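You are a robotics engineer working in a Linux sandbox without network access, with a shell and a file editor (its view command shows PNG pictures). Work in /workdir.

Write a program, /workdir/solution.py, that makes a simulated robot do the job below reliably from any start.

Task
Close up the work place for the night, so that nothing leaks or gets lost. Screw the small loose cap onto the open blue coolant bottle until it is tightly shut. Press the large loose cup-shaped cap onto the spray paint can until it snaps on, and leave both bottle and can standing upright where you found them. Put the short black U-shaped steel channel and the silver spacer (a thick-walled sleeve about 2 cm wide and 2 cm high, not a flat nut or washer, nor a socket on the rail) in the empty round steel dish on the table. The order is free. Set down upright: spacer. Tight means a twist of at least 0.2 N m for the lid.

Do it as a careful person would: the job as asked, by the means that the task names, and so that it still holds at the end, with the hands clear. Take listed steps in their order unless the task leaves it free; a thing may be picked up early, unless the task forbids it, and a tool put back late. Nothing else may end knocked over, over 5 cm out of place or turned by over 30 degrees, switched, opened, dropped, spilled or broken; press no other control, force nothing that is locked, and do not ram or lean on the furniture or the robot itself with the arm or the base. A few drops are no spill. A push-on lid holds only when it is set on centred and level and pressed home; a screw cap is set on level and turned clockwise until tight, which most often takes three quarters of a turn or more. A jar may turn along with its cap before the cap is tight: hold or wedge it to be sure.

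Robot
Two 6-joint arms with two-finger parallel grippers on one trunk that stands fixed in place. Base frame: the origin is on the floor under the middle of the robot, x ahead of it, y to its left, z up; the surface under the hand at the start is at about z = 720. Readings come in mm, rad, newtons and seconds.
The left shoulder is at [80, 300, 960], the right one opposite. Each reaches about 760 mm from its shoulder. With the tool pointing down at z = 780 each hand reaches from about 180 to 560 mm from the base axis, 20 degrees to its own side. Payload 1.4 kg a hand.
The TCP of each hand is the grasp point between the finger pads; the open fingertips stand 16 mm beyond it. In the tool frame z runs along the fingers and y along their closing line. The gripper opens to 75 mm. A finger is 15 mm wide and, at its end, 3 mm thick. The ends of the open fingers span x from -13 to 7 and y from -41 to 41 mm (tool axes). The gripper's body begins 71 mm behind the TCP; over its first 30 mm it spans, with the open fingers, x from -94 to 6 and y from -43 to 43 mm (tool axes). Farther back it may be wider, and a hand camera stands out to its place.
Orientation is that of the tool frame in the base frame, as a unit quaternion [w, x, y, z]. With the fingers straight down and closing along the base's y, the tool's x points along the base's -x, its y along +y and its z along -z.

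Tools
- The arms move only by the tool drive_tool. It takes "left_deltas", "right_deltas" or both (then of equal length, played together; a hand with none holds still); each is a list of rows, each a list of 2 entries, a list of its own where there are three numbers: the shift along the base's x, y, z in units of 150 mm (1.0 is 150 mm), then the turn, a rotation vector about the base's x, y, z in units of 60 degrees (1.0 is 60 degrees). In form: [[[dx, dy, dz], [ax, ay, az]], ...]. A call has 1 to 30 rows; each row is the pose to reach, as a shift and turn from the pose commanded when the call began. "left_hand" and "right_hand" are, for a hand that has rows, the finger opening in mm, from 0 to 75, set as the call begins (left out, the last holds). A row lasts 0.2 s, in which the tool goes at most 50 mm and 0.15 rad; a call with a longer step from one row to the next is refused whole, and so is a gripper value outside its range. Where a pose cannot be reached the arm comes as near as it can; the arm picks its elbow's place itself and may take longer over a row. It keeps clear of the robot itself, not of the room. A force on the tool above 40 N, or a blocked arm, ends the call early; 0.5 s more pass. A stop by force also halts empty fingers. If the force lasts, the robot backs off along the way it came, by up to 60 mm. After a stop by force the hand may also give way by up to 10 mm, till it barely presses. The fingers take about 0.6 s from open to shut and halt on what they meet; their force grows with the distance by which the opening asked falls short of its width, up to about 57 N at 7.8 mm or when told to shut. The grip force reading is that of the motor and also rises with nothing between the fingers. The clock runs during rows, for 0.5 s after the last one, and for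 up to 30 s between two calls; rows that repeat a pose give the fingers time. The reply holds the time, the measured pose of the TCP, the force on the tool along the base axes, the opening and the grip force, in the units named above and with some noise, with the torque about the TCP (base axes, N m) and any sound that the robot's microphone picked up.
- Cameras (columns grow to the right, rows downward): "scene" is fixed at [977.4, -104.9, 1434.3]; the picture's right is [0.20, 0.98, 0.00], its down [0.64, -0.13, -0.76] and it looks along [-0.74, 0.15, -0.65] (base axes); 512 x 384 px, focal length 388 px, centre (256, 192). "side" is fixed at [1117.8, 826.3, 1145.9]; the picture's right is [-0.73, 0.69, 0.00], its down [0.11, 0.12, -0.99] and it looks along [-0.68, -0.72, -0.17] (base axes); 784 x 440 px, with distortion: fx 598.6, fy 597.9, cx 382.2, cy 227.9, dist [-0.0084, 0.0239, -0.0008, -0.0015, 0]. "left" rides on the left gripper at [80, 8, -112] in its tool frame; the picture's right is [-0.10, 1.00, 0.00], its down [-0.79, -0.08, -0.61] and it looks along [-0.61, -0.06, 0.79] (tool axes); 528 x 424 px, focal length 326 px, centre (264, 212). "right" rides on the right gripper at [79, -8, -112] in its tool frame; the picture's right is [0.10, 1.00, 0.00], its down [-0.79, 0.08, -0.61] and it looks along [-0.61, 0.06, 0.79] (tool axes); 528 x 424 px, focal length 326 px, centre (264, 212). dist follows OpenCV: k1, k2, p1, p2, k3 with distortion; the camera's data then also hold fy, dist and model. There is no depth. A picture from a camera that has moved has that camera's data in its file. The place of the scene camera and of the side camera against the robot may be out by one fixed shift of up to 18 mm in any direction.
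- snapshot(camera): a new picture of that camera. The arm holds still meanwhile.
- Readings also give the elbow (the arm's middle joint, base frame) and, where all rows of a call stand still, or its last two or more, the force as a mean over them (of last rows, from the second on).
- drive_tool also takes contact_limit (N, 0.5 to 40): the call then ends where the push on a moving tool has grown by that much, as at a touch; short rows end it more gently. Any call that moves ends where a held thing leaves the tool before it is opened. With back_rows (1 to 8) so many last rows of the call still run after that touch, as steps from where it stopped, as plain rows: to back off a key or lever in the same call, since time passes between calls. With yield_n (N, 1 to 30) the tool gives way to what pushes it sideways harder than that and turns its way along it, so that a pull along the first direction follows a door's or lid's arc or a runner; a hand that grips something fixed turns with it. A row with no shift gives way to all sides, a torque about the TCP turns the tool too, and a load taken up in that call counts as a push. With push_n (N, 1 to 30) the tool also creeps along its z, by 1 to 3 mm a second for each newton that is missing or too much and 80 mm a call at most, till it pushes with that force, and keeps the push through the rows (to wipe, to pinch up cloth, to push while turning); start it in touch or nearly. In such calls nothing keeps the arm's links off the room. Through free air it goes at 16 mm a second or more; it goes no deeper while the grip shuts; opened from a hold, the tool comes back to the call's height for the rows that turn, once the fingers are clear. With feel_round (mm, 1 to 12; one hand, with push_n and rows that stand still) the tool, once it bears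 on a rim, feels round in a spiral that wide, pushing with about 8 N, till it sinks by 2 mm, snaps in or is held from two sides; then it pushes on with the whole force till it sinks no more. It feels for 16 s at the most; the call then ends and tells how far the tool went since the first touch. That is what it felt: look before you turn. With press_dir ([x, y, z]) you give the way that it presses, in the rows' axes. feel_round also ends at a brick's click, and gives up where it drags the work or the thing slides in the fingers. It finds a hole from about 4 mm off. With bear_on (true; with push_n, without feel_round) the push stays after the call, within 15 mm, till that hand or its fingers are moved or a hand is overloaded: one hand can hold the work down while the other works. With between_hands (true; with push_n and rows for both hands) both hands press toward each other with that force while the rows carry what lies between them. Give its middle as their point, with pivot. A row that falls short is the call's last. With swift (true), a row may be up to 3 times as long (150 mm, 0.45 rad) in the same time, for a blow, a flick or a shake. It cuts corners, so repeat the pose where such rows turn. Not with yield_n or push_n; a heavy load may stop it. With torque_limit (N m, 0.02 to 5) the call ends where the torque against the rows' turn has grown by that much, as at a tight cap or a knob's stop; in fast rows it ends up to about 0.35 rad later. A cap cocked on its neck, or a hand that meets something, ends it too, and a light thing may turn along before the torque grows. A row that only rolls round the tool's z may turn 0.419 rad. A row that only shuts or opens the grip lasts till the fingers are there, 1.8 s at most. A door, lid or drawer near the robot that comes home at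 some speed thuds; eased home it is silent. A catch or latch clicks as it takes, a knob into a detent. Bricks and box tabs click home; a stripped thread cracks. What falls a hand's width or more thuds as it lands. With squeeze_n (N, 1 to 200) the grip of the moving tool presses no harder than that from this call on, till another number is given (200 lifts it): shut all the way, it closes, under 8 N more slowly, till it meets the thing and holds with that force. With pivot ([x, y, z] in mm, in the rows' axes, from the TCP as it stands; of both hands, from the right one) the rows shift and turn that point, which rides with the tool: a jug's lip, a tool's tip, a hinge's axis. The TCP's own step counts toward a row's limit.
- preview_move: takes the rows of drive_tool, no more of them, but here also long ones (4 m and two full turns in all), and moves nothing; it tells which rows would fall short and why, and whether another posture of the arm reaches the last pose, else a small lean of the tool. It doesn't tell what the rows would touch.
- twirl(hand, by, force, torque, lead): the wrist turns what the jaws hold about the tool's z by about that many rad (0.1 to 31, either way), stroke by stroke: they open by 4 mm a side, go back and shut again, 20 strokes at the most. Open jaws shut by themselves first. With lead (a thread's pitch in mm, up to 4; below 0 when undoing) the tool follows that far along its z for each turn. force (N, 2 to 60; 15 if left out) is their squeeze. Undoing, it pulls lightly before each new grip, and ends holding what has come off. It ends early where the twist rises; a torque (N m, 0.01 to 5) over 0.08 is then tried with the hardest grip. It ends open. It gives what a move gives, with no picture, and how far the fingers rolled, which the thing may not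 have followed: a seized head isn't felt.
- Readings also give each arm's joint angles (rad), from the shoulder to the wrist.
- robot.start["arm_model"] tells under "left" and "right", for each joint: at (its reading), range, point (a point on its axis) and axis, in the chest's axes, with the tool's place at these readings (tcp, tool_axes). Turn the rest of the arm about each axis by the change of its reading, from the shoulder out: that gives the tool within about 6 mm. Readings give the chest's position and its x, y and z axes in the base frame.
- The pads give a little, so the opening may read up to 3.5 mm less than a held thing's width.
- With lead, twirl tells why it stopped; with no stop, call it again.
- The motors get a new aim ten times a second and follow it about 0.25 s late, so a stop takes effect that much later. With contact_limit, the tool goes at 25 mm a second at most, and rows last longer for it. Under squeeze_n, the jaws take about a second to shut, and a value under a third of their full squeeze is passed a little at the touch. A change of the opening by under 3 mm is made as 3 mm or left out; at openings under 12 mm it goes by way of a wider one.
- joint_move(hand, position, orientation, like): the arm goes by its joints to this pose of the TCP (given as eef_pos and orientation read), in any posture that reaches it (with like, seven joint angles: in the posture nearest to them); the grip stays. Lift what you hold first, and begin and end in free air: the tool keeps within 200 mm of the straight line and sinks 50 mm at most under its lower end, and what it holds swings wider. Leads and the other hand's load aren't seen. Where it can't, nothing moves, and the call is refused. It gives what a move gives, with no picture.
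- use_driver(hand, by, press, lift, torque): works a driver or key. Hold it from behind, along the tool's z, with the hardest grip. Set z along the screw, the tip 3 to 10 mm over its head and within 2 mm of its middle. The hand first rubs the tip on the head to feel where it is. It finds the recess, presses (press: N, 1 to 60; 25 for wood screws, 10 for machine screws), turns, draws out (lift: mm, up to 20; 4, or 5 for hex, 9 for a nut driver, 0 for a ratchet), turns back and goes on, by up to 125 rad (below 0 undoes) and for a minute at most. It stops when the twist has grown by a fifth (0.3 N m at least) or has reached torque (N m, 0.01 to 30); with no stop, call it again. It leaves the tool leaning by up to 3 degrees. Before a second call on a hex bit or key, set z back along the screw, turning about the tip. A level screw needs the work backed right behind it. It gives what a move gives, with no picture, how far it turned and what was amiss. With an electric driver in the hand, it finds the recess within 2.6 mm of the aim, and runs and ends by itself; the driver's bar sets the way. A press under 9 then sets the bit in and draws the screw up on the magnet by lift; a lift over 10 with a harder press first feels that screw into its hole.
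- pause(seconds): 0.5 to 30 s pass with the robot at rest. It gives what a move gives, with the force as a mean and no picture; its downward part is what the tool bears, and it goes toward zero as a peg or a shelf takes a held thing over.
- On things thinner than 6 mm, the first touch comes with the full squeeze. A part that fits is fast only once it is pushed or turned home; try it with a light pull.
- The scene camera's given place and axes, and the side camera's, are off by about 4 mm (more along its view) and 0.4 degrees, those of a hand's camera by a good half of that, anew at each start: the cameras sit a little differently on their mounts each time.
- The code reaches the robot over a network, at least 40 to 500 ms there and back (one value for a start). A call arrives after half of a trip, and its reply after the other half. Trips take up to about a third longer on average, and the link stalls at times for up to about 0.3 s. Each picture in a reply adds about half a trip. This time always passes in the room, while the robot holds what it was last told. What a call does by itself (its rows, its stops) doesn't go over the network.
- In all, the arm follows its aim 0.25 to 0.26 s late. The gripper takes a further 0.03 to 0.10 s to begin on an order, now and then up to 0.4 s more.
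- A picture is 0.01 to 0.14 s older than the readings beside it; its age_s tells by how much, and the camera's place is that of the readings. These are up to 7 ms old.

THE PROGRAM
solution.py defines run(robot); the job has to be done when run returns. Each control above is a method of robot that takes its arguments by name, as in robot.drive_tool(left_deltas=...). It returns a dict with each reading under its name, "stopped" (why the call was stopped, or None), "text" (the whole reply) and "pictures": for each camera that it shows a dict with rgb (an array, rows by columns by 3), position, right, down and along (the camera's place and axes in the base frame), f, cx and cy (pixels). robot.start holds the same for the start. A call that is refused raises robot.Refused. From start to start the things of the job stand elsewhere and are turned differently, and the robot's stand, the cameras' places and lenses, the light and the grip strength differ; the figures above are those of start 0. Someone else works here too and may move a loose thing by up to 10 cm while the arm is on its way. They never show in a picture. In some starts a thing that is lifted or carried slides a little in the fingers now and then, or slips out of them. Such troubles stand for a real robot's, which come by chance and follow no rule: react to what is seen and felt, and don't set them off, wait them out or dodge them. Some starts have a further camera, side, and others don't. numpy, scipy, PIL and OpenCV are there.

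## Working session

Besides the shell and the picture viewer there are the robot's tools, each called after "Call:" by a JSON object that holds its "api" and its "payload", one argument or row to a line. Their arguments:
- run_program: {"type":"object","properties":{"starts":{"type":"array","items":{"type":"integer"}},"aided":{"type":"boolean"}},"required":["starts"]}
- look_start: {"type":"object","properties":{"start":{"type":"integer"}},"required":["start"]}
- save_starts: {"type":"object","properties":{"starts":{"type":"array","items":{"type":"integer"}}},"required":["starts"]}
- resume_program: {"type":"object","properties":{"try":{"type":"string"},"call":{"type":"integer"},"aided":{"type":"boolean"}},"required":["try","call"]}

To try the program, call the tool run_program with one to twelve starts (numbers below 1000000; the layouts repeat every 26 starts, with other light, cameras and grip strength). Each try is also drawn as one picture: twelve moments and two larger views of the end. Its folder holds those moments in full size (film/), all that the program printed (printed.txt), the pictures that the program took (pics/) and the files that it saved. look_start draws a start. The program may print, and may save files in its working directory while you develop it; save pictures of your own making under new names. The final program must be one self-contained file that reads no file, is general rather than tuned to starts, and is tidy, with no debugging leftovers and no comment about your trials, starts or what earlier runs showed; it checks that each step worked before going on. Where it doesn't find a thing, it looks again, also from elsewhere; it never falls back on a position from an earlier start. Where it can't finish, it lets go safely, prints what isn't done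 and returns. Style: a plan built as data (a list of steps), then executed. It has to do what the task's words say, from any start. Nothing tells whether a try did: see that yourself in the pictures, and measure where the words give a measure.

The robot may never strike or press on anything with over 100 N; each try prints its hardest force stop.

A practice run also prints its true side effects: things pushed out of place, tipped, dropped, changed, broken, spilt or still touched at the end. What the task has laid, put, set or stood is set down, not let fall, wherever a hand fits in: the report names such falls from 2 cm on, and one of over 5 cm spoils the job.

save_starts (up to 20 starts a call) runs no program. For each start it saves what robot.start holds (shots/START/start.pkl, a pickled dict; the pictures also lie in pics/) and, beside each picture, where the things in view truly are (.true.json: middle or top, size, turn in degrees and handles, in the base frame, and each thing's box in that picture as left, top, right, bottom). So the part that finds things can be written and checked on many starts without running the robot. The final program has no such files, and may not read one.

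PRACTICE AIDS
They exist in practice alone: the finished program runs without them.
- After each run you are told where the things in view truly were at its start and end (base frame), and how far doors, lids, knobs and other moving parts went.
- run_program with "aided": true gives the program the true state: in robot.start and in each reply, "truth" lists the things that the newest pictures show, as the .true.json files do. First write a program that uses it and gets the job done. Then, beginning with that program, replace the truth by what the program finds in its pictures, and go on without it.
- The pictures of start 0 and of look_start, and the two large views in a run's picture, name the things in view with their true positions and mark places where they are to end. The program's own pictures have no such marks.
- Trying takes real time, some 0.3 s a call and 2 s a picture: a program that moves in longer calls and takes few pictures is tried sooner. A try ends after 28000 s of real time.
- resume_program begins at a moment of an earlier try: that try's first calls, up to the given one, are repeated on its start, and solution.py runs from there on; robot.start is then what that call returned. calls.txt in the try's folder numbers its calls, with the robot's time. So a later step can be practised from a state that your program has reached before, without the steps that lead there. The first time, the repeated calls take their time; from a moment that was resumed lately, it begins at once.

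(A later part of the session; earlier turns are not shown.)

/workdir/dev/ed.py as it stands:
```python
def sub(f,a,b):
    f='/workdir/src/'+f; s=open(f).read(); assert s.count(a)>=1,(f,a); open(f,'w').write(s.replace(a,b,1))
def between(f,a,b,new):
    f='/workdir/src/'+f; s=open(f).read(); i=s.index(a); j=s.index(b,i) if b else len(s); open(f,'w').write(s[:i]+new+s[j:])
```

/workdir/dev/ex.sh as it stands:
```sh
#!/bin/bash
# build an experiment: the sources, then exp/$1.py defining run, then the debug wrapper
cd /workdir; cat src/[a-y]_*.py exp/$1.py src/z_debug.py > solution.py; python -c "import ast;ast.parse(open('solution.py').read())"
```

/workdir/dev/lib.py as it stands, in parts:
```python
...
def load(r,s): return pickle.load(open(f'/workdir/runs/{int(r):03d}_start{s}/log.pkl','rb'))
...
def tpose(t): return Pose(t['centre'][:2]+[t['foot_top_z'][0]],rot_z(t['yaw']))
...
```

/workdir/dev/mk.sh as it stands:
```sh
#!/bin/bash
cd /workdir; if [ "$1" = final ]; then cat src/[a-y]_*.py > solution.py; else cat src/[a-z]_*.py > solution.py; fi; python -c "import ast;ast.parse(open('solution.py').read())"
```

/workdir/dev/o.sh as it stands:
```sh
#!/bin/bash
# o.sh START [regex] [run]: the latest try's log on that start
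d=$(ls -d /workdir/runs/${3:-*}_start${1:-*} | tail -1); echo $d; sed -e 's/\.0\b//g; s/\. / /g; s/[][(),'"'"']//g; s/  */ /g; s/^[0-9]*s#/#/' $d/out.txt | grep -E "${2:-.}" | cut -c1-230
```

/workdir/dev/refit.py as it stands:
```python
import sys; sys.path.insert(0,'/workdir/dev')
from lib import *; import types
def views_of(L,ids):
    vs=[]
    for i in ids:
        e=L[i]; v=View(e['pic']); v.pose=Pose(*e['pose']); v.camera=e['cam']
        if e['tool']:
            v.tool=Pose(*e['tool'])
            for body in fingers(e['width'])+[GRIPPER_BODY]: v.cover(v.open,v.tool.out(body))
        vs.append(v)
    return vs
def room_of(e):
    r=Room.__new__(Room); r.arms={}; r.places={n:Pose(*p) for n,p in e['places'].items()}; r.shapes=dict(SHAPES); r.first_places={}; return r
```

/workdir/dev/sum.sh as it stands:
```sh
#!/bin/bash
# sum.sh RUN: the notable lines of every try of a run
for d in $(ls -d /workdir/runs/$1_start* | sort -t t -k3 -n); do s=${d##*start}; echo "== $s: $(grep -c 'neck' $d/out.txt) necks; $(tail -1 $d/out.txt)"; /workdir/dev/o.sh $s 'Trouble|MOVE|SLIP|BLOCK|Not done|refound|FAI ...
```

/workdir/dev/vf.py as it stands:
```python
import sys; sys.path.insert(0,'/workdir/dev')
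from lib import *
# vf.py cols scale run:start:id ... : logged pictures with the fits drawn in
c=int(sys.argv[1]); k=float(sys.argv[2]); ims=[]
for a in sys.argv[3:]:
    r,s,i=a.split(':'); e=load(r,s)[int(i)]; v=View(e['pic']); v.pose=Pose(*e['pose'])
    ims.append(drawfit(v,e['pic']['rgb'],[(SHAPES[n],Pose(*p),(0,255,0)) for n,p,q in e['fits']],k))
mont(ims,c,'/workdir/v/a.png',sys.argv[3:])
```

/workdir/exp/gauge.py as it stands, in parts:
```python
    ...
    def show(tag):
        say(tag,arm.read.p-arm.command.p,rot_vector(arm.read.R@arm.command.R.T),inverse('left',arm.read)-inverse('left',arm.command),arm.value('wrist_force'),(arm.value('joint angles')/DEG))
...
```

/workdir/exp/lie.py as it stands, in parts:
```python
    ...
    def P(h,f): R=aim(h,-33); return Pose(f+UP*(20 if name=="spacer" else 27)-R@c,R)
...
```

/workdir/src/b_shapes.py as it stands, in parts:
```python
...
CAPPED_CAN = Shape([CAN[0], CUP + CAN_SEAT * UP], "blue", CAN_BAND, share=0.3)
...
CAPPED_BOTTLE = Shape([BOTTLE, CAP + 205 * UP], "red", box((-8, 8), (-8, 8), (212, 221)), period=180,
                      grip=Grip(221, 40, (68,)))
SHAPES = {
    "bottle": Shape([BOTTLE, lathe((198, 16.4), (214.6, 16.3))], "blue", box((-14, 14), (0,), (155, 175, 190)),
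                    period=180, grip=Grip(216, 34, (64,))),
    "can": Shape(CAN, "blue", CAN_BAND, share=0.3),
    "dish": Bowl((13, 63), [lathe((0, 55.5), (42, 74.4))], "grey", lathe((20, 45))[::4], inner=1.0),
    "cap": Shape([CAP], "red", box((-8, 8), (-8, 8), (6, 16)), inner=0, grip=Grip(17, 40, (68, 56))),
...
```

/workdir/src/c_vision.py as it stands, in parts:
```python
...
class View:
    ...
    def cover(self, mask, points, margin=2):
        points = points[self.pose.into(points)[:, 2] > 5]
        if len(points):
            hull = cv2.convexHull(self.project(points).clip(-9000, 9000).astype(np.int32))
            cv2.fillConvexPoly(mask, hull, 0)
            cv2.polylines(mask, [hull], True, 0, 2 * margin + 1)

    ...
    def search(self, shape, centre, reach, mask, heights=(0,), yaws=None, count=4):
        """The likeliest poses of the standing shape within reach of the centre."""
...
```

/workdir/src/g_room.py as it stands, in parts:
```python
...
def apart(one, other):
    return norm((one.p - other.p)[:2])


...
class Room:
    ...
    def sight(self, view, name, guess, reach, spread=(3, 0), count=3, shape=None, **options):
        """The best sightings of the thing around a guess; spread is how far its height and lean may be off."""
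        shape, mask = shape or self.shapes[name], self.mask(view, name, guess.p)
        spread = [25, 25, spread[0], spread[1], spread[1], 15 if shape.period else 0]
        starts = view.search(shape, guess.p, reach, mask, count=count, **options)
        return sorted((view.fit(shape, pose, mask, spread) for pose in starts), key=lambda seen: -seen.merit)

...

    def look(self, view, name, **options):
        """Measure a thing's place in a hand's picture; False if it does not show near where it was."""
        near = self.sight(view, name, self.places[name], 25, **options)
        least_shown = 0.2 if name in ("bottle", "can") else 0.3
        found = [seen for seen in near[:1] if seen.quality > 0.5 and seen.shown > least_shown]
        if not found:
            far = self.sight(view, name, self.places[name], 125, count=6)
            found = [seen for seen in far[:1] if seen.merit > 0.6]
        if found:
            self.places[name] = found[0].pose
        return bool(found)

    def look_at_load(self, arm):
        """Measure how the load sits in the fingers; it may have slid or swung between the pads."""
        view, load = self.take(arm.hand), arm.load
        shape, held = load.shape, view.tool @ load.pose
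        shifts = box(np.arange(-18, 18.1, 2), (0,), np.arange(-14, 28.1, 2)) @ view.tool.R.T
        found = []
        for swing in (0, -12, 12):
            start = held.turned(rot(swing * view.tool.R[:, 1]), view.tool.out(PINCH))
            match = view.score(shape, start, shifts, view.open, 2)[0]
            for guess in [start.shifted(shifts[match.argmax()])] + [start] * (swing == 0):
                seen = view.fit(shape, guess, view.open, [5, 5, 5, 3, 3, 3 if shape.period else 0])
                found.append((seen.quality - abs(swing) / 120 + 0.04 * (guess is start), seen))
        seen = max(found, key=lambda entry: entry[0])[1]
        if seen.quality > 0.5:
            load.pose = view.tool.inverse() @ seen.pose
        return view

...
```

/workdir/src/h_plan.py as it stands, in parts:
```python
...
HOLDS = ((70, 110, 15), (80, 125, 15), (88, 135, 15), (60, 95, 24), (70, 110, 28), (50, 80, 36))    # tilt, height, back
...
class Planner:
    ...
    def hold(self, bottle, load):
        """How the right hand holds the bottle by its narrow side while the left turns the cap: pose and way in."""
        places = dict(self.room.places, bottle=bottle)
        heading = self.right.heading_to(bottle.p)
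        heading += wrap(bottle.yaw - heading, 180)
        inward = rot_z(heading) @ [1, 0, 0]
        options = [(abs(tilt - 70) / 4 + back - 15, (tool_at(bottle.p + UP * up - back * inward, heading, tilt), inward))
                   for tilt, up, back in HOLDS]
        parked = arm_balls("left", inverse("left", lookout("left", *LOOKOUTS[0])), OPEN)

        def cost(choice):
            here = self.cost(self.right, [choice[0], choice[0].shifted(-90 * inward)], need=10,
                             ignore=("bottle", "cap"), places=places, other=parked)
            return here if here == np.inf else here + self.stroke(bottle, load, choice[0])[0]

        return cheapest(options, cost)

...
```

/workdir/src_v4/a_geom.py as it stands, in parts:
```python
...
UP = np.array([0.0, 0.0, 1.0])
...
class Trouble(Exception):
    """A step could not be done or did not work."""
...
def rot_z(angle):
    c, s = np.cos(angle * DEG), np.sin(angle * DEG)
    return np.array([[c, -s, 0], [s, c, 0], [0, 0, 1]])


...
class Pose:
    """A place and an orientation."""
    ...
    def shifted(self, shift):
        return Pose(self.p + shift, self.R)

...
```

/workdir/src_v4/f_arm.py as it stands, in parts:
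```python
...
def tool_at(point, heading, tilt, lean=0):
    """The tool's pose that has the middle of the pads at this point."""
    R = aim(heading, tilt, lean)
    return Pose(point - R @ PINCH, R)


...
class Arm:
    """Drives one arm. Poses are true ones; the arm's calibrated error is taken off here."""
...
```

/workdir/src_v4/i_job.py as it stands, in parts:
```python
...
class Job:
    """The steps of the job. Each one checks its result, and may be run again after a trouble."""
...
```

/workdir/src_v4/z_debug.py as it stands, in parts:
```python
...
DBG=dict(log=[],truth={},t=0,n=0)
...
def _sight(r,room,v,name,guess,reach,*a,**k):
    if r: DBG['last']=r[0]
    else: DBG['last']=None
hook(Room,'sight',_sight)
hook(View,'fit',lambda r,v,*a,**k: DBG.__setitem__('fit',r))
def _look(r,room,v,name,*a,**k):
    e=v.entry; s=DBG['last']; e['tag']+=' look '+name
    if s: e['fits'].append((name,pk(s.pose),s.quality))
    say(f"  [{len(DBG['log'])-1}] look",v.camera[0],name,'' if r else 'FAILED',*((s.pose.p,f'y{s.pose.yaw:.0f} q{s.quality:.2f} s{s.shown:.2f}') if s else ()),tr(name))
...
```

```bash
cd /workdir; python - <<'EOF'
import sys; sys.path.insert(0,'dev')
from ed import *
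sub('h_plan.py','''        options = [(abs(tilt - 70) / 4 + back - 15, (tool_at(bottle.p + UP * up - back * inward, heading, tilt), inward))
                   for tilt, up, back in HOLDS]
''','''        options = [(abs(tilt - 70) / 4 + back - 15,
                    (tool_at(bottle.p + UP * height - back * inward, heading, tilt), inward))
                   for tilt, height, back in HOLDS]
''')
EOF
cat > dev/overtest.py <<'EOF'
from refit import *
import re,os
for d in sorted(glob.glob('/workdir/runs/03[34]_start*')):
    r,s=re.search(r'(\d+)_start(\d+)',d).groups()
    L=load(r,s); i=max(i for i,e in enumerate(L) if e['cam']=='scene'); e=L[i]
    v=views_of(L,[i])[0]; room=room_of(e); room.places.pop('cup',None); room.shapes['can']=CAPPED_CAN; room.shapes['bottle']=CAPPED_BOTTLE
    out=[]
    for n in ('bottle','can'):
        if n not in room.places: continue
        ss=room.sight(v,n,room.places[n],25)
        out.append(f"{n} "+(f"m{ss[0].merit:.2f} q{ss[0].quality:.2f} s{ss[0].shown:.2f} d{apart(ss[0].pose,tpose(e['truth'][n])):.0f}" if ss else 'none'))
    print(r,s,*out)
EOF
cd dev; python overtest.py
```

```text
033 1 bottle m0.86 q0.86 s1.00 d5 can m0.83 q0.83 s1.00 d3
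033 10 bottle m0.87 q0.87 s1.00 d2 can m0.81 q0.81 s1.00 d0
033 11 bottle m0.87 q0.87 s1.00 d4 can m0.82 q0.82 s1.00 d2
033 12 bottle m0.87 q0.87 s0.94 d4 can m0.78 q0.78 s1.00 d5
033 13 bottle m0.87 q0.87 s1.00 d5 can m0.86 q0.86 s1.00 d3
033 14 bottle m0.80 q0.88 s0.63 d4 can m0.82 q0.82 s1.00 d1
033 4 bottle m0.85 q0.88 s0.72 d2 can m0.84 q0.84 s1.00 d5
033 5 bottle m0.81 q0.81 s1.00 d2 can m0.81 q0.81 s1.00 d1
033 6 bottle m0.90 q0.90 s1.00 d0 can m0.75 q0.75 s1.00 d5
033 9 bottle m0.86 q0.86 s1.00 d2 can m0.85 q0.85 s1.00 d4
034 12 bottle m0.87 q0.87 s0.94 d3 can m0.79 q0.79 s1.00 d4
034 15 bottle m0.85 q0.85 s1.00 d1 can m0.82 q0.82 s1.00 d1
034 16 bottle m0.85 q0.85 s1.00 d4 can m0.84 q0.84 s1.00 d1
034 17 bottle m0.85 q0.85 s1.00 d3 can m0.81 q0.81 s1.00 d2
034 18 bottle m0.89 q0.89 s1.00 d2 can m0.86 q0.86 s1.00 d2
034 19 bottle m0.88 q0.88 s1.00 d3 can m0.90 q0.90 s1.00 d5
034 20 bottle m0.81 q0.81 s1.00 d1 can m0.64 q0.64 s1.00 d1
034 21 bottle m0.82 q0.82 s1.00 d2 can m0.79 q0.79 s1.00 d2
034 22 bottle m0.87 q0.87 s1.00 d2 can m0.86 q0.86 s1.00 d3
034 23 bottle m0.84 q0.84 s1.00 d3 can m0.82 q0.82 s1.00 d2
034 24 bottle m0.83 q0.83 s1.00 d3 can m0.72 q0.72 s1.00 d6
034 25 bottle m0.91 q0.91 s1.00 d6 can m0.80 q0.80 s1.00 d3
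```

```bash
cd /workdir; dev/mk.sh; python -m pyflakes solution.py 2>&1 | head; grep -n "^def run" solution.py
```

```text
python3.13: No module named pyflakes
1698:def run(robot):
1788:def run(robot):
```

Call:
{"api": "run_program", "payload": {
  "starts": [52,54,55,57,59,60,64,71],
  "aided": true
}}

```text
start 52: the program ran to its end; ended at 426 s after 216 calls; force stops 0; side effects: none; picture: runs/036_start52/film.png
truly, at the start (base frame, mm): coolant bottle middle [430.0, 225.0, 831.0], turned -151.0 degrees; spray can middle [346.0, -219.0, 809.0], turned -113.0 degrees; steel channel middle [333.0, -127.0, 733.0], turned 113.0 degrees; dish top [562.0, -40.0, 734.0], turned 83.0 degrees; steel spacer middle [349.0, -12.0, 730.0], turned -147.0 degrees; lid middle [520.0, -220.0, 746.0], turned -90.0 degrees; cross screwdriver middle [615.0, -400.0, 735.0], turned -86.0 degrees; lid middle [540.0, 200.0, 731.0], turned -90.0 degrees; flat screwdriver middle [665.0, -420.0, 735.0], turned -83.0 degrees; washer middle [600.0, 290.0, 721.0], turned -90.0 degrees; washer middle [600.0, 350.0, 721.0], turned -90.0 degrees; steel parts dish middle [562.0, -40.0, 741.0], turned 83.0 degrees; washer middle [608.0, 320.0, 721.0], turned -90.0 degrees; nut middle [607.0, 454.0, 724.0], turned -40.0 degrees; nut middle [601.0, 482.0, 724.0], turned -65.0 degrees; sponge middle [750.0, -330.0, 736.0]
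truly, at the end (base frame, mm): coolant bottle middle [431.0, 224.0, 832.0], turned -152.0 degrees; spray can middle [347.0, -218.0, 809.0], turned -113.0 degrees; steel channel middle [578.0, -33.0, 747.0], turned 120.0 degrees; dish top [562.0, -40.0, 734.0], turned 83.0 degrees; steel spacer middle [530.0, -57.0, 744.0], turned -164.0 degrees; lid middle [347.0, -218.0, 893.0], turned -114.0 degrees; lid middle [431.0, 224.0, 936.0], turned 90.0 degrees; washer middle [600.0, 290.0, 721.0], turned -90.0 degrees; washer middle [600.0, 350.0, 721.0], turned -90.0 degrees; washer middle [608.0, 320.0, 721.0], turned -90.0 degrees; cross screwdriver middle [615.0, -400.0, 735.0], turned -86.0 degrees
truly, parts that move: pliers handle turns from 0 (shut) to 28 (open) degrees: 0 at the start, 0 to 0 on the way, 0 at the end

start 54: the program ran to its end; ended at 507 s after 243 calls; force stops 0; side effects: none; picture: runs/036_start54/film.png
truly, at the start (base frame, mm): coolant bottle middle [390.0, 260.0, 831.0], turned -138.0 degrees; spray can middle [405.0, -240.0, 809.0], turned -61.0 degrees; steel channel middle [345.0, 73.0, 733.0], turned -90.0 degrees; dish top [501.0, 8.0, 734.0], turned -105.0 degrees; steel spacer middle [450.0, 171.0, 730.0], turned -99.0 degrees; lid middle [540.0, 250.0, 731.0], turned -90.0 degrees; washer middle [600.0, 340.0, 721.0], turned -90.0 degrees; washer middle [608.0, 370.0, 721.0], turned -90.0 degrees; washer middle [600.0, 400.0, 721.0], turned -90.0 degrees; lid middle [520.0, -170.0, 746.0], turned -90.0 degrees; nut middle [607.0, 504.0, 724.0], turned -40.0 degrees; nut middle [601.0, 532.0, 724.0], turned -65.0 degrees; nut middle [595.0, 560.0, 724.0], turned -90.0 degrees; steel parts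 dish middle [501.0, 8.0, 741.0], turned -105.0 degrees; hex key middle [730.0, 480.0, 722.0], turned -140.0 degrees; large washer middle [831.0, 318.0, 943.0], turned -82.0 degrees
truly, at the end (base frame, mm): coolant bottle middle [396.0, 254.0, 832.0], turned -138.0 degrees; spray can middle [406.0, -240.0, 809.0], turned -60.0 degrees; steel channel middle [519.0, -4.0, 747.0], turned -124.0 degrees; dish top [501.0, 8.0, 734.0], turned -105.0 degrees; steel spacer middle [469.0, 25.0, 744.0], turned -143.0 degrees; lid middle [396.0, 254.0, 936.0], turned -31.0 degrees; lid middle [406.0, -240.0, 893.0], turned -66.0 degrees; cross screwdriver middle [615.0, -350.0, 735.0], turned -86.0 degrees; washer middle [600.0, 340.0, 721.0], turned -90.0 degrees; washer middle [600.0, 400.0, 721.0], turned -90.0 degrees; washer middle [608.0, 370.0, 721.0], turned -90.0 degrees
truly, parts that move: pliers handle turns from 0 (shut) to 28 (open) degrees: 0 at the start, 0 to 0 on the way, 0 at the end

start 55: the program ran to its end; ended at 532 s after 238 calls; force stops 0; side effects: none; picture: runs/036_start55/film.png
truly, at the start (base frame, mm): coolant bottle middle [426.0, 301.0, 831.0], turned 75.0 degrees; spray can middle [429.0, -231.0, 809.0], turned -94.0 degrees; steel channel middle [470.0, -137.0, 733.0], turned 4.0 degrees; dish top [607.0, 36.0, 734.0], turned -82.0 degrees; steel spacer middle [397.0, 121.0, 730.0], turned 21.0 degrees; lid middle [570.0, -220.0, 746.0], turned -90.0 degrees; cross screwdriver middle [665.0, -400.0, 735.0], turned -86.0 degrees; nut middle [645.0, 510.0, 724.0], turned -90.0 degrees; flat screwdriver middle [715.0, -420.0, 735.0], turned -83.0 degrees; nut middle [651.0, 482.0, 724.0], turned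 -65.0 degrees; nut middle [657.0, 454.0, 724.0], turned -40.0 degrees; washer middle [650.0, 350.0, 721.0], turned -90.0 degrees; insulating tape middle [675.0, -585.0, 729.0], turned -90.0 degrees; steel parts dish middle [607.0, 36.0, 741.0], turned -82.0 degrees; sponge middle [800.0, -330.0, 736.0]; washer middle [658.0, 320.0, 721.0], turned -90.0 degrees
truly, at the end (base frame, mm): coolant bottle middle [429.0, 303.0, 831.0], turned 76.0 degrees; spray can middle [430.0, -229.0, 809.0], turned -94.0 degrees; steel channel middle [627.0, 28.0, 747.0], turned 65.0 degrees; dish top [607.0, 36.0, 734.0], turned -82.0 degrees; steel spacer middle [592.0, 59.0, 744.0], turned 23.0 degrees; lid middle [429.0, 303.0, 935.0], turned 39.0 degrees; lid middle [430.0, -229.0, 893.0], turned -134.0 degrees
truly, parts that move: pliers handle turns from 0 (shut) to 28 (open) degrees: 0 at the start, 0 to 0 on the way, 0 at the end

start 57: the program ran to its end; ended at 461 s after 219 calls; force stops 0; side effects: none; picture: runs/036_start57/film.png
truly, at the start (base frame, mm): coolant bottle middle [455.0, 316.0, 831.0], turned -120.0 degrees; spray can middle [471.0, -256.0, 809.0], turned 161.0 degrees; steel channel middle [402.0, -12.0, 733.0], turned -94.0 degrees; dish top [578.0, -39.0, 734.0], turned 163.0 degrees; steel spacer middle [418.0, 57.0, 730.0], turned 40.0 degrees; lid middle [570.0, -220.0, 746.0], turned -90.0 degrees; cross screwdriver middle [665.0, -400.0, 735.0], turned -86.0 degrees; steel parts dish middle [578.0, -39.0, 741.0], turned 163.0 degrees; nut middle [645.0, 510.0, 724.0], turned -90.0 degrees; nut middle [651.0, 482.0, 724.0], turned -65.0 degrees; flat screwdriver middle [715.0, -420.0, 735.0], turned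 -83.0 degrees; socket middle [662.0, 586.0, 742.0], turned -90.0 degrees; socket middle [662.0, 619.0, 742.0], turned -90.0 degrees; nut middle [657.0, 454.0, 724.0], turned -40.0 degrees; socket middle [662.0, 652.0, 742.0], turned -90.0 degrees; socket middle [662.0, 685.0, 742.0], turned -90.0 degrees
truly, at the end (base frame, mm): coolant bottle middle [455.0, 316.0, 832.0], turned -121.0 degrees; spray can middle [472.0, -256.0, 809.0], turned 161.0 degrees; steel channel middle [594.0, -32.0, 747.0], turned -63.0 degrees; dish top [578.0, -39.0, 734.0], turned 164.0 degrees; steel spacer middle [545.0, -57.0, 744.0], turned 25.0 degrees; lid middle [455.0, 316.0, 936.0], turned 13.0 degrees; lid middle [472.0, -256.0, 893.0], turned -63.0 degrees
truly, parts that move: pliers handle turns from 0 (shut) to 28 (open) degrees: 0 at the start, 0 to 0 on the way, 0 at the end

start 59: the program ran to its end; ended at 627 s after 300 calls; force stops 0; side effects: none; picture: runs/036_start59/film.png
truly, at the start (base frame, mm): coolant bottle middle [444.0, 155.0, 831.0], turned -45.0 degrees; spray can middle [496.0, -314.0, 809.0], turned 7.0 degrees; steel channel middle [558.0, -105.0, 733.0], turned 54.0 degrees; dish top [614.0, 32.0, 734.0], turned 163.0 degrees; steel spacer middle [386.0, 27.0, 730.0], turned 137.0 degrees; lid middle [570.0, -220.0, 746.0], turned -90.0 degrees; lid middle [590.0, 200.0, 731.0], turned -90.0 degrees; washer middle [650.0, 290.0, 721.0], turned -90.0 degrees; washer middle [650.0, 350.0, 721.0], turned -90.0 degrees; washer middle [658.0, 320.0, 721.0], turned -90.0 degrees; cross screwdriver middle [665.0, -400.0, 735.0], turned -86.0 degrees; nut middle [657.0, 454.0, 724.0], turned -40.0 degrees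; flat screwdriver middle [715.0, -420.0, 735.0], turned -83.0 degrees; steel parts dish middle [614.0, 32.0, 741.0], turned 163.0 degrees; socket middle [662.0, 586.0, 742.0], turned -90.0 degrees; hex key middle [780.0, 430.0, 722.0], turned -140.0 degrees
truly, at the end (base frame, mm): coolant bottle middle [447.0, 154.0, 832.0], turned -51.0 degrees; spray can middle [498.0, -314.0, 809.0], turned 5.0 degrees; steel channel middle [616.0, 38.0, 747.0], turned 123.0 degrees; dish top [614.0, 32.0, 734.0], turned 163.0 degrees; steel spacer middle [579.0, 14.0, 744.0], turned 103.0 degrees; lid middle [447.0, 154.0, 936.0], turned 125.0 degrees; lid middle [498.0, -314.0, 893.0], turned -56.0 degrees
truly, parts that move: pliers handle turns from 0 (shut) to 28 (open) degrees: 0 at the start, 0 to 0 on the way, 0 at the end

start 60: the program ran to its end; ended at 631 s after 272 calls; force stops 0; side effects: none; picture: runs/036_start60/film.png
truly, at the start (base frame, mm): coolant bottle middle [427.0, 231.0, 831.0], turned -11.0 degrees; spray can middle [416.0, -186.0, 809.0], turned 58.0 degrees; steel channel middle [463.0, -22.0, 733.0], turned 49.0 degrees; dish top [614.0, 16.0, 734.0], turned -166.0 degrees; steel spacer middle [382.0, 116.0, 730.0], turned -17.0 degrees; lid middle [570.0, -220.0, 746.0], turned -90.0 degrees; cross screwdriver middle [665.0, -400.0, 735.0], turned -86.0 degrees; lid middle [590.0, 200.0, 731.0], turned -90.0 degrees; flat screwdriver middle [715.0, -420.0, 735.0], turned -83.0 degrees; washer middle [650.0, 290.0, 721.0], turned -90.0 degrees; washer middle [650.0, 350.0, 721.0], turned -90.0 degrees; washer middle [658.0, 320.0, 721.0], turned -90.0 degrees; nut middle [657.0, 454.0, 724.0],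 turned -40.0 degrees; steel parts dish middle [614.0, 16.0, 741.0], turned -166.0 degrees; nut middle [651.0, 482.0, 724.0], turned -65.0 degrees; insulating tape middle [675.0, -585.0, 729.0], turned -90.0 degrees
truly, at the end (base frame, mm): coolant bottle middle [430.0, 231.0, 832.0], turned -12.0 degrees; spray can middle [417.0, -185.0, 809.0], turned 59.0 degrees; steel channel middle [636.0, 6.0, 747.0], turned 60.0 degrees; dish top [614.0, 16.0, 734.0], turned -166.0 degrees; steel spacer middle [598.0, 38.0, 744.0], turned -18.0 degrees; lid middle [430.0, 231.0, 936.0], turned 1.0 degrees; lid middle [417.0, -185.0, 893.0], turned -107.0 degrees
truly, parts that move: pliers handle turns from 0 (shut) to 28 (open) degrees: 0 at the start, 0 to 0 on the way, 0 at the end

start 64: the program ran to its end; ended at 531 s after 259 calls; force stops 0; side effects: none; picture: runs/036_start64/film.png
truly, at the start (base frame, mm): coolant bottle middle [479.0, 306.0, 831.0], turned 96.0 degrees; spray can middle [393.0, -129.0, 809.0], turned -130.0 degrees; steel channel middle [345.0, 63.0, 733.0], turned 29.0 degrees; dish top [529.0, 36.0, 734.0], turned 15.0 degrees; steel spacer middle [401.0, -40.0, 730.0], turned 115.0 degrees; lid middle [520.0, -220.0, 746.0], turned -90.0 degrees; cross screwdriver middle [615.0, -400.0, 735.0], turned -86.0 degrees; flat screwdriver middle [665.0, -420.0, 735.0], turned -83.0 degrees; nut middle [595.0, 510.0, 724.0], turned -90.0 degrees; socket middle [612.0, 586.0, 742.0], turned -90.0 degrees; socket middle [612.0, 619.0, 742.0], turned -90.0 degrees; nut middle [601.0, 482.0, 724.0], turned -65.0 degrees; socket middle [612.0, 652.0, 742.0], turned -90.0 degrees; nut middle [607.0, 454.0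, 724.0], turned -40.0 degrees; sponge middle [750.0, -330.0, 736.0]; steel parts dish middle [529.0, 36.0, 741.0], turned 15.0 degrees
truly, at the end (base frame, mm): coolant bottle middle [478.0, 302.0, 831.0], turned 99.0 degrees; spray can middle [394.0, -128.0, 809.0], turned -129.0 degrees; steel channel middle [550.0, 26.0, 747.0], turned 61.0 degrees; dish top [529.0, 36.0, 734.0], turned 15.0 degrees; steel spacer middle [518.0, 58.0, 744.0], turned -180.0 degrees; lid middle [478.0, 302.0, 935.0], turned 52.0 degrees; lid middle [394.0, -128.0, 893.0], turned -72.0 degrees; cross screwdriver middle [615.0, -400.0, 735.0], turned -86.0 degrees
truly, parts that move: pliers handle turns from 0 (shut) to 28 (open) degrees: 0 at the start, 0 to 0 on the way, 0 at the end

start 71: the program ran to its end; ended at 626 s after 299 calls; force stops 0; side effects: none; picture: runs/036_start71/film.png
truly, at the start (base frame, mm): coolant bottle middle [428.0, 225.0, 831.0], turned -78.0 degrees; spray can middle [404.0, -205.0, 809.0], turned -132.0 degrees; steel channel middle [398.0, -45.0, 733.0], turned -44.0 degrees; dish top [566.0, -93.0, 734.0], turned -148.0 degrees; steel spacer middle [396.0, 64.0, 730.0], turned -148.0 degrees; lid middle [570.0, -270.0, 746.0], turned -90.0 degrees; steel parts dish middle [566.0, -93.0, 741.0], turned -148.0 degrees; cross screwdriver middle [665.0, -450.0, 735.0], turned -86.0 degrees; lid middle [590.0, 150.0, 731.0], turned -90.0 degrees; washer middle [650.0, 300.0, 721.0], turned -90.0 degrees; flat screwdriver middle [715.0, -470.0, 735.0], turned -83.0 degrees; washer middle [650.0, 240.0, 721.0], turned -90.0 degrees; washer middle [658.0, 270.0, 721.0], turned -90.0 degrees; nut middle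 [657.0, 404.0, 724.0], turned -40.0 degrees; nut middle [651.0, 432.0, 724.0], turned -65.0 degrees; nut middle [645.0, 460.0, 724.0], turned -90.0 degrees
truly, at the end (base frame, mm): coolant bottle middle [432.0, 226.0, 832.0], turned -81.0 degrees; spray can middle [404.0, -205.0, 809.0], turned -132.0 degrees; steel channel middle [588.0, -84.0, 747.0], turned -68.0 degrees; dish top [566.0, -93.0, 734.0], turned -148.0 degrees; steel spacer middle [544.0, -103.0, 744.0], turned 167.0 degrees; lid middle [432.0, 226.0, 936.0], turned 95.0 degrees; lid middle [404.0, -205.0, 893.0], turned -18.0 degrees
truly, parts that move: pliers handle turns from 0 (shut) to 28 (open) degrees: 0 at the start, 0 to 0 on the way, 0 at the end
```

```bash
cd /workdir; dev/sum.sh 036; grep -h "tight" runs/036_*/out.txt | cut -c1-260
```

```text
== 52: 2 necks; 424s#216 end; cpu 47
== 54: 6 necks; 505s#243 end; cpu 44
== 55: 5 necks; 529s#238 end; cpu 44
== 57: 2 necks; 459s#219 end; cpu 46
== 59: 2 necks; 626s#300 end; cpu 80
Trouble in trying to stand the spacer in the dish: stopped in row 4 right hand: the held thing left the tool; the commanded pose is now the measured one.
#62 SLIP spacer at 382 16.3 750.3 T382 23 720 y140 t0 20 19 20
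#80 refound spacer 376.7 19.8 720 0 0 T382 23 720 y140 t0
#147 spot 437.9 156.1 720 50 MOVE
== 60: 3 necks; 628s#272 end; cpu 58
#109 spot 424 230.1 720 -124 MOVE
== 64: 2 necks; 531s#259 end; cpu 68
#105 spot 477 309.3 720 56 MOVE
== 71: 2 necks; 623s#299 end; cpu 118
Trouble in trying to put the channel in the dish: stopped in row 4 right hand: the held thing left the tool; the commanded pose is now the measured one.
#32 SLIP channel at 396.9 -50.4 750.4 T396 -53 720 y-45 t0 48 34 26
#51 refound channel 397.3 -51.9 720 135 0 T396 -53 720 y-45 t0
#115 34 look r cup FAILED 567.5 -270.9 720.9 y0 q0.49 s1.00 T 570 -270 720 y-90 t0
#128 refound cup 569.8 -270.7 720 0 0 T 570 -270 720 y-90 t0
#131 42 look r cup FAILED 568.4 -272.4 719.3 y0 q0.42 s1.00 T 570 -270 720 y-90 t0
#157 refound cup 568.3 -276.2 720 0 0 T 570 -270 720 y-90 t0
403s#199 tight 9 9 9 9 8 11 11 9 7 14 -8 -6 6 11 10 13 8 7 11 9 11 -2 -6 -3 9 13 11 8 9 15 17 36 28 40 38 1 -4 -5 40 48 71 12 T[427 229 924] y90 t2 T[429 227 719] y-152 t2
485s#226 tight 11 15 13 12 12 15 11 8 5 8 -9 -12 11 15 15 15 14 10 12 4 9 6 -6 -7 14 10 14 12 10 10 14 34 41 42 43 -13 -5 -4 46 46 77 -1 T[392 257 924] y-32 t2 T[395 255 719] y-139 t2
506s#221 tight 9 11 9 10 11 10 16 13 10 3 -4 -8 10 9 11 12 11 14 12 12 11 5 -5 -6 11 11 5 10 14 11 26 33 30 38 43 40 -5 -5 -8 45 54 74 4 T[427 300 925] y38 t1 T[429 301 720] y75 t1
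440s#203 tight 12 12 13 13 8 10 16 12 9 0 -7 -7 8 9 7 10 9 12 12 10 7 8 -6 -4 13 6 12 11 10 13 30 30 39 37 41 43 45 -6 -10 -11 44 68 -5 T[454 315 925] y12 t1 T[456 315 720] y-121 t1
558s#262 tight 14 16 13 15 12 10 12 8 10 -1 -10 -7 11 9 9 13 13 11 7 10 8 9 -9 -6 11 12 14 15 16 9 16 30 40 37 33 -2 -1 -8 44 39 65 -3 T[443 156 924] y49 t1 T[446 155 719] y-127 t1
551s#233 tight 8 11 9 12 12 14 16 6 5 -2 -4 -2 6 13 12 9 8 9 7 12 6 4 -7 -8 10 8 10 7 10 8 20 28 36 38 41 -7 -6 -6 45 45 61 -14 T[424 232 925] y66 t2 T[427 230 719] y54 t2
463s#220 tight 8 10 13 12 10 9 10 15 11 3 -9 -5 8 9 12 12 9 14 13 8 10 0 -5 0 14 12 14 13 8 12 20 20 43 2 -4 -4 35 73 -1 T[480 303 925] y6 t1 T[482 304 720] y53 t1
603s#282 tight 9 12 11 9 14 10 12 11 12 0 -7 -8 7 9 15 14 8 11 13 12 13 3 -5 -5 9 5 15 10 10 12 17 30 39 38 42 0 1 -9 40 44 68 -1 T[431 227 925] y95 t0 T[432 226 720] y-81 t0
```

View /workdir/runs/036_start59/film.png

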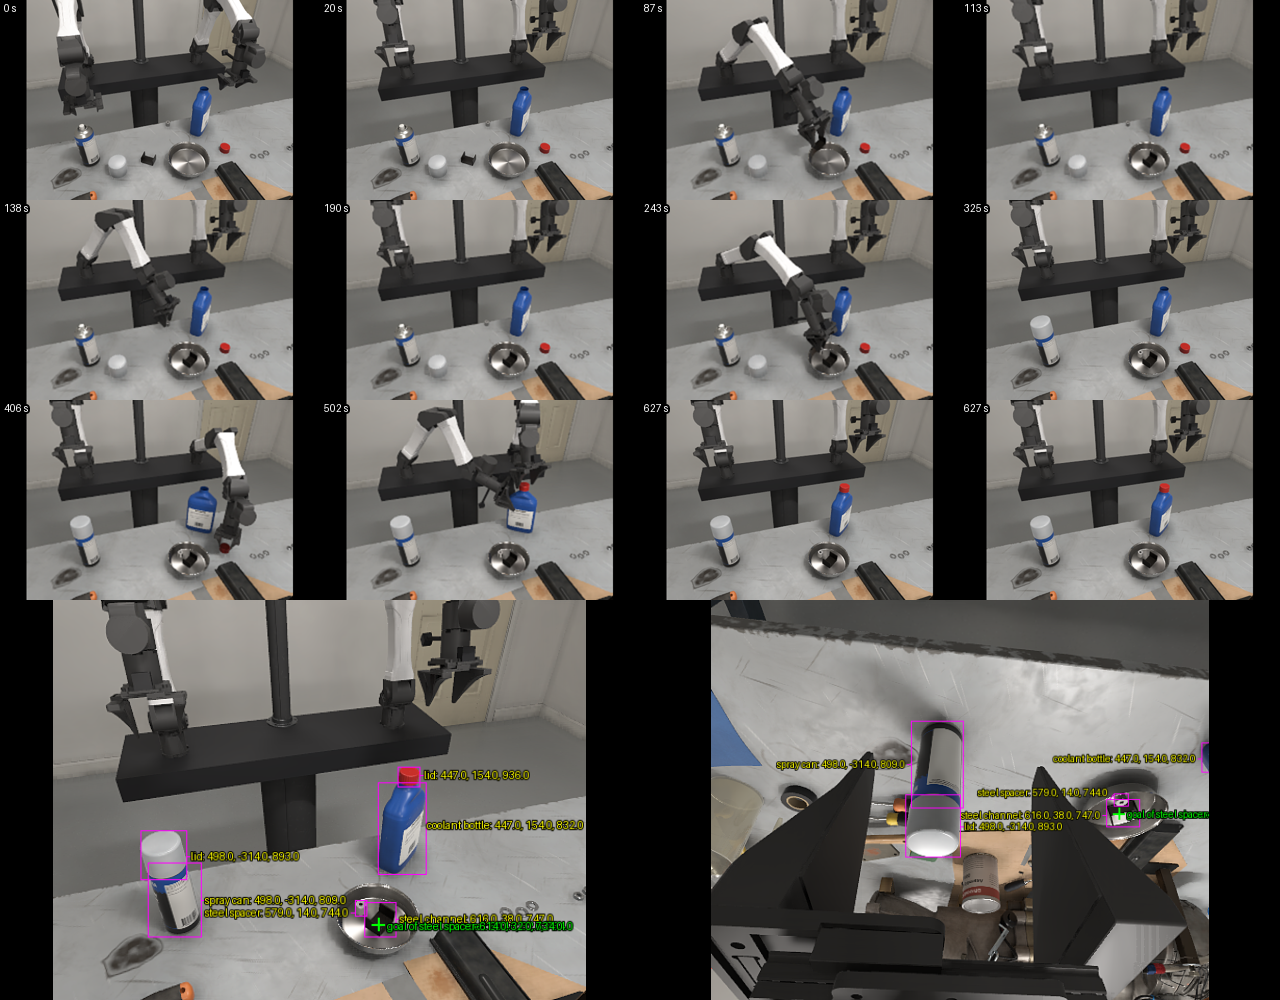

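```bash
cd /workdir; dev/o.sh 71 'cup' 036 | cut -c1-170 | head -20; python dev/vf.py 2 1 36:71:34 36:71:42; grep -h "look . cup" runs/03[3-6]_*/out.txt | grep -o 'q0\.[0-9]*' | sort | uniq -c | head -20
```

```text
/workdir/runs/036_start71
#17 survey -0.2 2.9 -3.2 1.7 1.9 2.1 -1 -2.2 -1.6 -1.4 -1 2 bottle427 225 can 402 -207 cap589 150 channel397 -46 cup 569 -271 dish564 -94 spacer395 63
#115 34 look r cup FAILED 567.5 -270.9 720.9 y0 q0.49 s1.00 T 570 -270 720 y-90 t0
#128 refound cup 569.8 -270.7 720 0 0 T 570 -270 720 y-90 t0
#131 42 look r cup FAILED 568.4 -272.4 719.3 y0 q0.42 s1.00 T 570 -270 720 y-90 t0
#157 refound cup 568.3 -276.2 720 0 0 T 570 -270 720 y-90 t0
#160 57 look r cup 567.2 -268.4 720.2 y-0 q0.53 s0.87 T 570 -270 720 y-90 t0
#162 58 look r cup 566.9 -269.5 720.2 y-0 q0.76 s1.00 T 570 -270 720 y-90 t0
#163 at cup right h-57 t20 l0 o75 -1.2 -0.4 1 T 570 -270 720 y-90 t0
#167 59 load cup pinch -0.9 -0.6 41 tilt19 q0.80 w64.4 563.5 -271 747.9 T 567 -270 748 y-90 t1
#170 60 load cup pinch -0.4 -0.1 40.8 tilt19.5 q0.80 w64.4 401.9 -206 944.4 T 404 -202 945 y-18 t1
#182 let go cupT 404 -205 867 y-18 t0
      1 q0.42
      1 q0.49
      1 q0.53
      1 q0.54
      1 q0.56
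      3 q0.59
      1 q0.60
      2 q0.62
      1 q0.63
      3 q0.65
      7 q0.66
      5 q0.67
      5 q0.68
      4 q0.69
      5 q0.70
      6 q0.71
      3 q0.72
      5 q0.73
      2 q0.76
      3 q0.77
```

View /workdir/v/a.png

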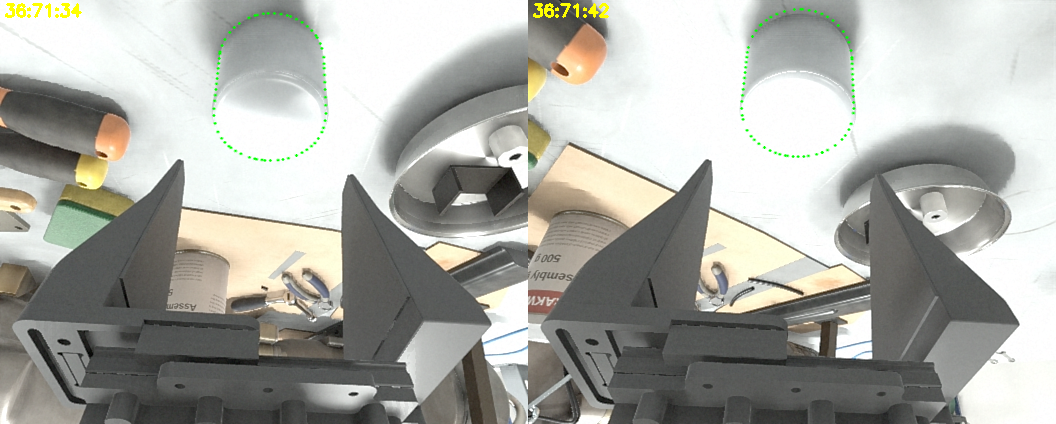

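```bash
cd /workdir; cat > dev/junk.py <<'EOF'
from refit import *
import re,os
res=collections.defaultdict(list); rng=np.random.default_rng(0)
for d in sorted(glob.glob('/workdir/runs/03[46]_start*')):
    r,s=re.search(r'(\d+)_start(\d+)',d).groups()
    L=load(r,s)
    for i,e in enumerate(L):
        m=re.search(r'look (cup|spacer|channel|cap)$',e['tag'])
        if not m or m[1] not in e['places']: continue
        n=m[1]; v=views_of(L,[i])[0]; room=room_of(e); P=room.places[n]
        for k in range(3):
            g=P.shifted(rot_z(rng.uniform(0,360))@[rng.uniform(40,100),0,0])
            ss=room.sight(v,n,g,25)
            if ss and ss[0].shown>0.3 and apart(ss[0].pose,P)>15: res[n].append((ss[0].quality,apart(ss[0].pose,g)))
            else: res[n].append((0,99))
for n,a in res.items():
    a=np.array(a); print(n,len(a),'all top',np.sort(a[:,0])[::-1][:6].round(2).tolist(),'near top',np.sort(a[a[:,1]<8,0])[::-1][:6].round(2).tolist())
EOF
cd dev; time python junk.py
```

```text
channel 222 all top [0.65, 0.59, 0.58, 0.55, 0.49, 0.45] near top [0.43, 0.41, 0.29, 0.21, 0.19, 0.17]
spacer 213 all top [0.41, 0.4, 0.37, 0.36, 0.34, 0.32] near top [0.26, 0.24, 0.22, 0.21, 0.2, 0.2]
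cup 126 all top [0.49, 0.42, 0.41, 0.4, 0.38, 0.37] near top [0.41, 0.31, 0.28, 0.25, 0.24, 0.24]
cap 126 all top [0.43, 0.4, 0.35, 0.33, 0.22, 0.18] near top []
real	0m40.741s
user	0m40.335s
sys	0m0.524s
```

```bash
cd /workdir; cat > dev/junk2.py <<'EOF'
from refit import *
import re,os
cnt=collections.Counter()
for d in sorted(glob.glob('/workdir/runs/03[346]_start*')):
    r,s=re.search(r'(\d+)_start(\d+)',d).groups()
    L=load(r,s)
    for i,e in enumerate(L):
        m=re.search(r'look (\w+)$',e['tag'])
        if not m or m[1] not in e['places'] or not e['fits']: continue
        n=m[1]; q=e['fits'][-1][2]; cnt[n]+=1
        if q>0.68: continue
        cnt[n+'_low']+=1
        v=views_of(L,[i])[0]; room=room_of(e); P=room.places[n]
        for h,(ln,lp) in e['loads'].items():
            if h==e['cam']:
                for solid in SHAPES[ln].solids: v.cover(v.open,(v.tool@Pose(*lp)).out(solid.points))
        T=tpose(e['truth'][n]); used=Pose(*e['fits'][-1][1])
        ss=room.sight(v,n,P,125,count=6)
        if apart(used,T)>12 or ss and ss[0].merit>0.5 and apart(ss[0].pose,T)>12: print(r,s,i,n,f'used q{q:.2f} err{apart(used,T):.0f}',ss and f'far m{ss[0].merit:.2f} err{apart(ss[0].pose,T):.0f}')
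print(cnt)
EOF
cd dev; time python junk2.py
```

```text
033 12 78 spacer used q0.32 err123 far m0.55 err4
033 12 103 spacer used q0.31 err123 far m0.52 err4
033 12 153 spacer used q0.24 err119 far m0.57 err2
033 12 207 spacer used q0.23 err119 far m0.53 err2
033 4 8 channel used q0.64 err16 far m0.64 err16
033 4 13 channel used q0.56 err15 far m0.56 err15
033 5 21 spacer used q0.34 err18 far m0.34 err18
033 5 43 spacer used q0.50 err619 far m0.56 err618
033 5 51 spacer used q0.52 err83 far m0.31 err70
033 5 66 spacer used q0.53 err95 far m0.35 err60
033 5 81 spacer used q0.51 err87 far m0.37 err90
033 5 96 spacer used q0.54 err92 far m0.43 err92
033 5 111 spacer used q0.48 err44 far m0.34 err114
033 5 119 spacer used q0.53 err83 far m0.41 err94
034 19 48 dish used q0.59 err15 far m0.61 err10
034 20 8 channel used q0.64 err14 far m0.64 err14
Counter({'spacer': 147, 'bottle': 145, 'channel': 105, 'cup': 62, 'cap': 62, 'dish': 59, 'spacer_low': 47, 'can': 30, 'cup_low': 28, 'channel_low': 11, 'dish_low': 1})
real	0m23.128s
user	0m22.765s
sys	0m0.588s
```

```bash
cd /workdir; python - <<'EOF'
import sys; sys.path.insert(0,'dev')
from ed import *
between('g_room.py','    def look(self, view, name, **options):','    def look_at_load','''    def look(self, view, name, **options):
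        """Measure a thing's place in a hand's picture, searching wider if in doubt; False if it does not show.

        A faint sighting will do where it is just at the expected place.
        """
        place, least_shown = self.places[name], 0.2 if name in ("bottle", "can") else 0.3
        found = [seen for seen in self.sight(view, name, place, 25, **options)[:1]
                 if seen.shown > least_shown and seen.quality > (0.38 if apart(seen.pose, place) < 8 else 0.5)]
        to_beat = max([0.6] + [seen.quality + 0.08 for seen in found])
        if to_beat < 0.75:
            found += [seen for seen in self.sight(view, name, place, 125, count=6)[:1] if seen.merit > to_beat]
        if found:
            self.places[name] = found[-1].pose
        return bool(found)

''')
sub('z_debug.py',"""    if r: DBG['last']=r[0]
    else: DBG['last']=None
""","""    DBG.setdefault('all',[]).extend(r[:1]); DBG['all']=DBG['all'][-3:]
    if r: DBG['last']=r[0]
    else: DBG['last']=None
""")
sub('z_debug.py',"e=v.entry; s=DBG['last'];","e=v.entry; s=next((s for s in DBG.get('all',[]) if s.pose is room.places[name]),DBG['last']);")
EOF
dev/mk.sh; ls exp; cat exp/lie.py | head -40
```

```text
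e1.py
e2.py
e3.py
e4.py
gauge.py
lie.py

def topple(job,name):
    room,plan=job.room,job.plan
    arm=job.take(name,lambda: plan.grasp(name,lambda a,l:0,tilts=(40,)))
    job.lift(arm,55)
    rng=np.random.default_rng(int(abs(arm.pose.p[0])*10))
    foot=room.places[name].p.copy(); foot[2]=TABLE; c=arm.load.pose.out(UP*SHAPES[name].height/2)
    def P(h,f): R=aim(h,-33); return Pose(f+UP*(20 if name=="spacer" else 27)-R@c,R)
    ops=[(arm.heading_to(foot)+t,foot+[dx,dy,0]) for dx,dy in ((10,0),(0,30),(0,-30),(-30,0),(20,60),(20,-60)) for t in rng.permutation(np.arange(-90,91,15))]
    h,f=next((h,f) for h,f in ops if plan.cost(arm,[P(h,f),P(h,f).shifted(50*UP)],width=arm.width+14,need=-4,ignore=("table",name))<np.inf)
    room.travel(arm,P(h,f).shifted(50*UP)); arm.settle(P(h,f)); job.let_go(arm); del room.places[name]
PLAN=[PLAN[0],Step("topple",topple,("channel",)),PLAN[1]]+PLAN[4:]
```

```bash
cd /workdir; cat > exp/redo.py <<'EOF'

_press=Arm.press; _grip=Job.grip_cap; ONCE={}
def press(s,pose,force):
    if 'cup' not in ONCE:
        if force: return
        ONCE['cup']=1; s.link.heard=''
    return _press(s,pose,force)
Arm.press=press
def grip_cap(s,load):
    _grip(s,load)
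    if 'cap' not in ONCE: ONCE['cap']=1; raise Trouble('injected')
Job.grip_cap=grip_cap
PLAN=[PLAN[0]]+PLAN[3:]
EOF
dev/ex.sh redo
```

```text
(no output)
```

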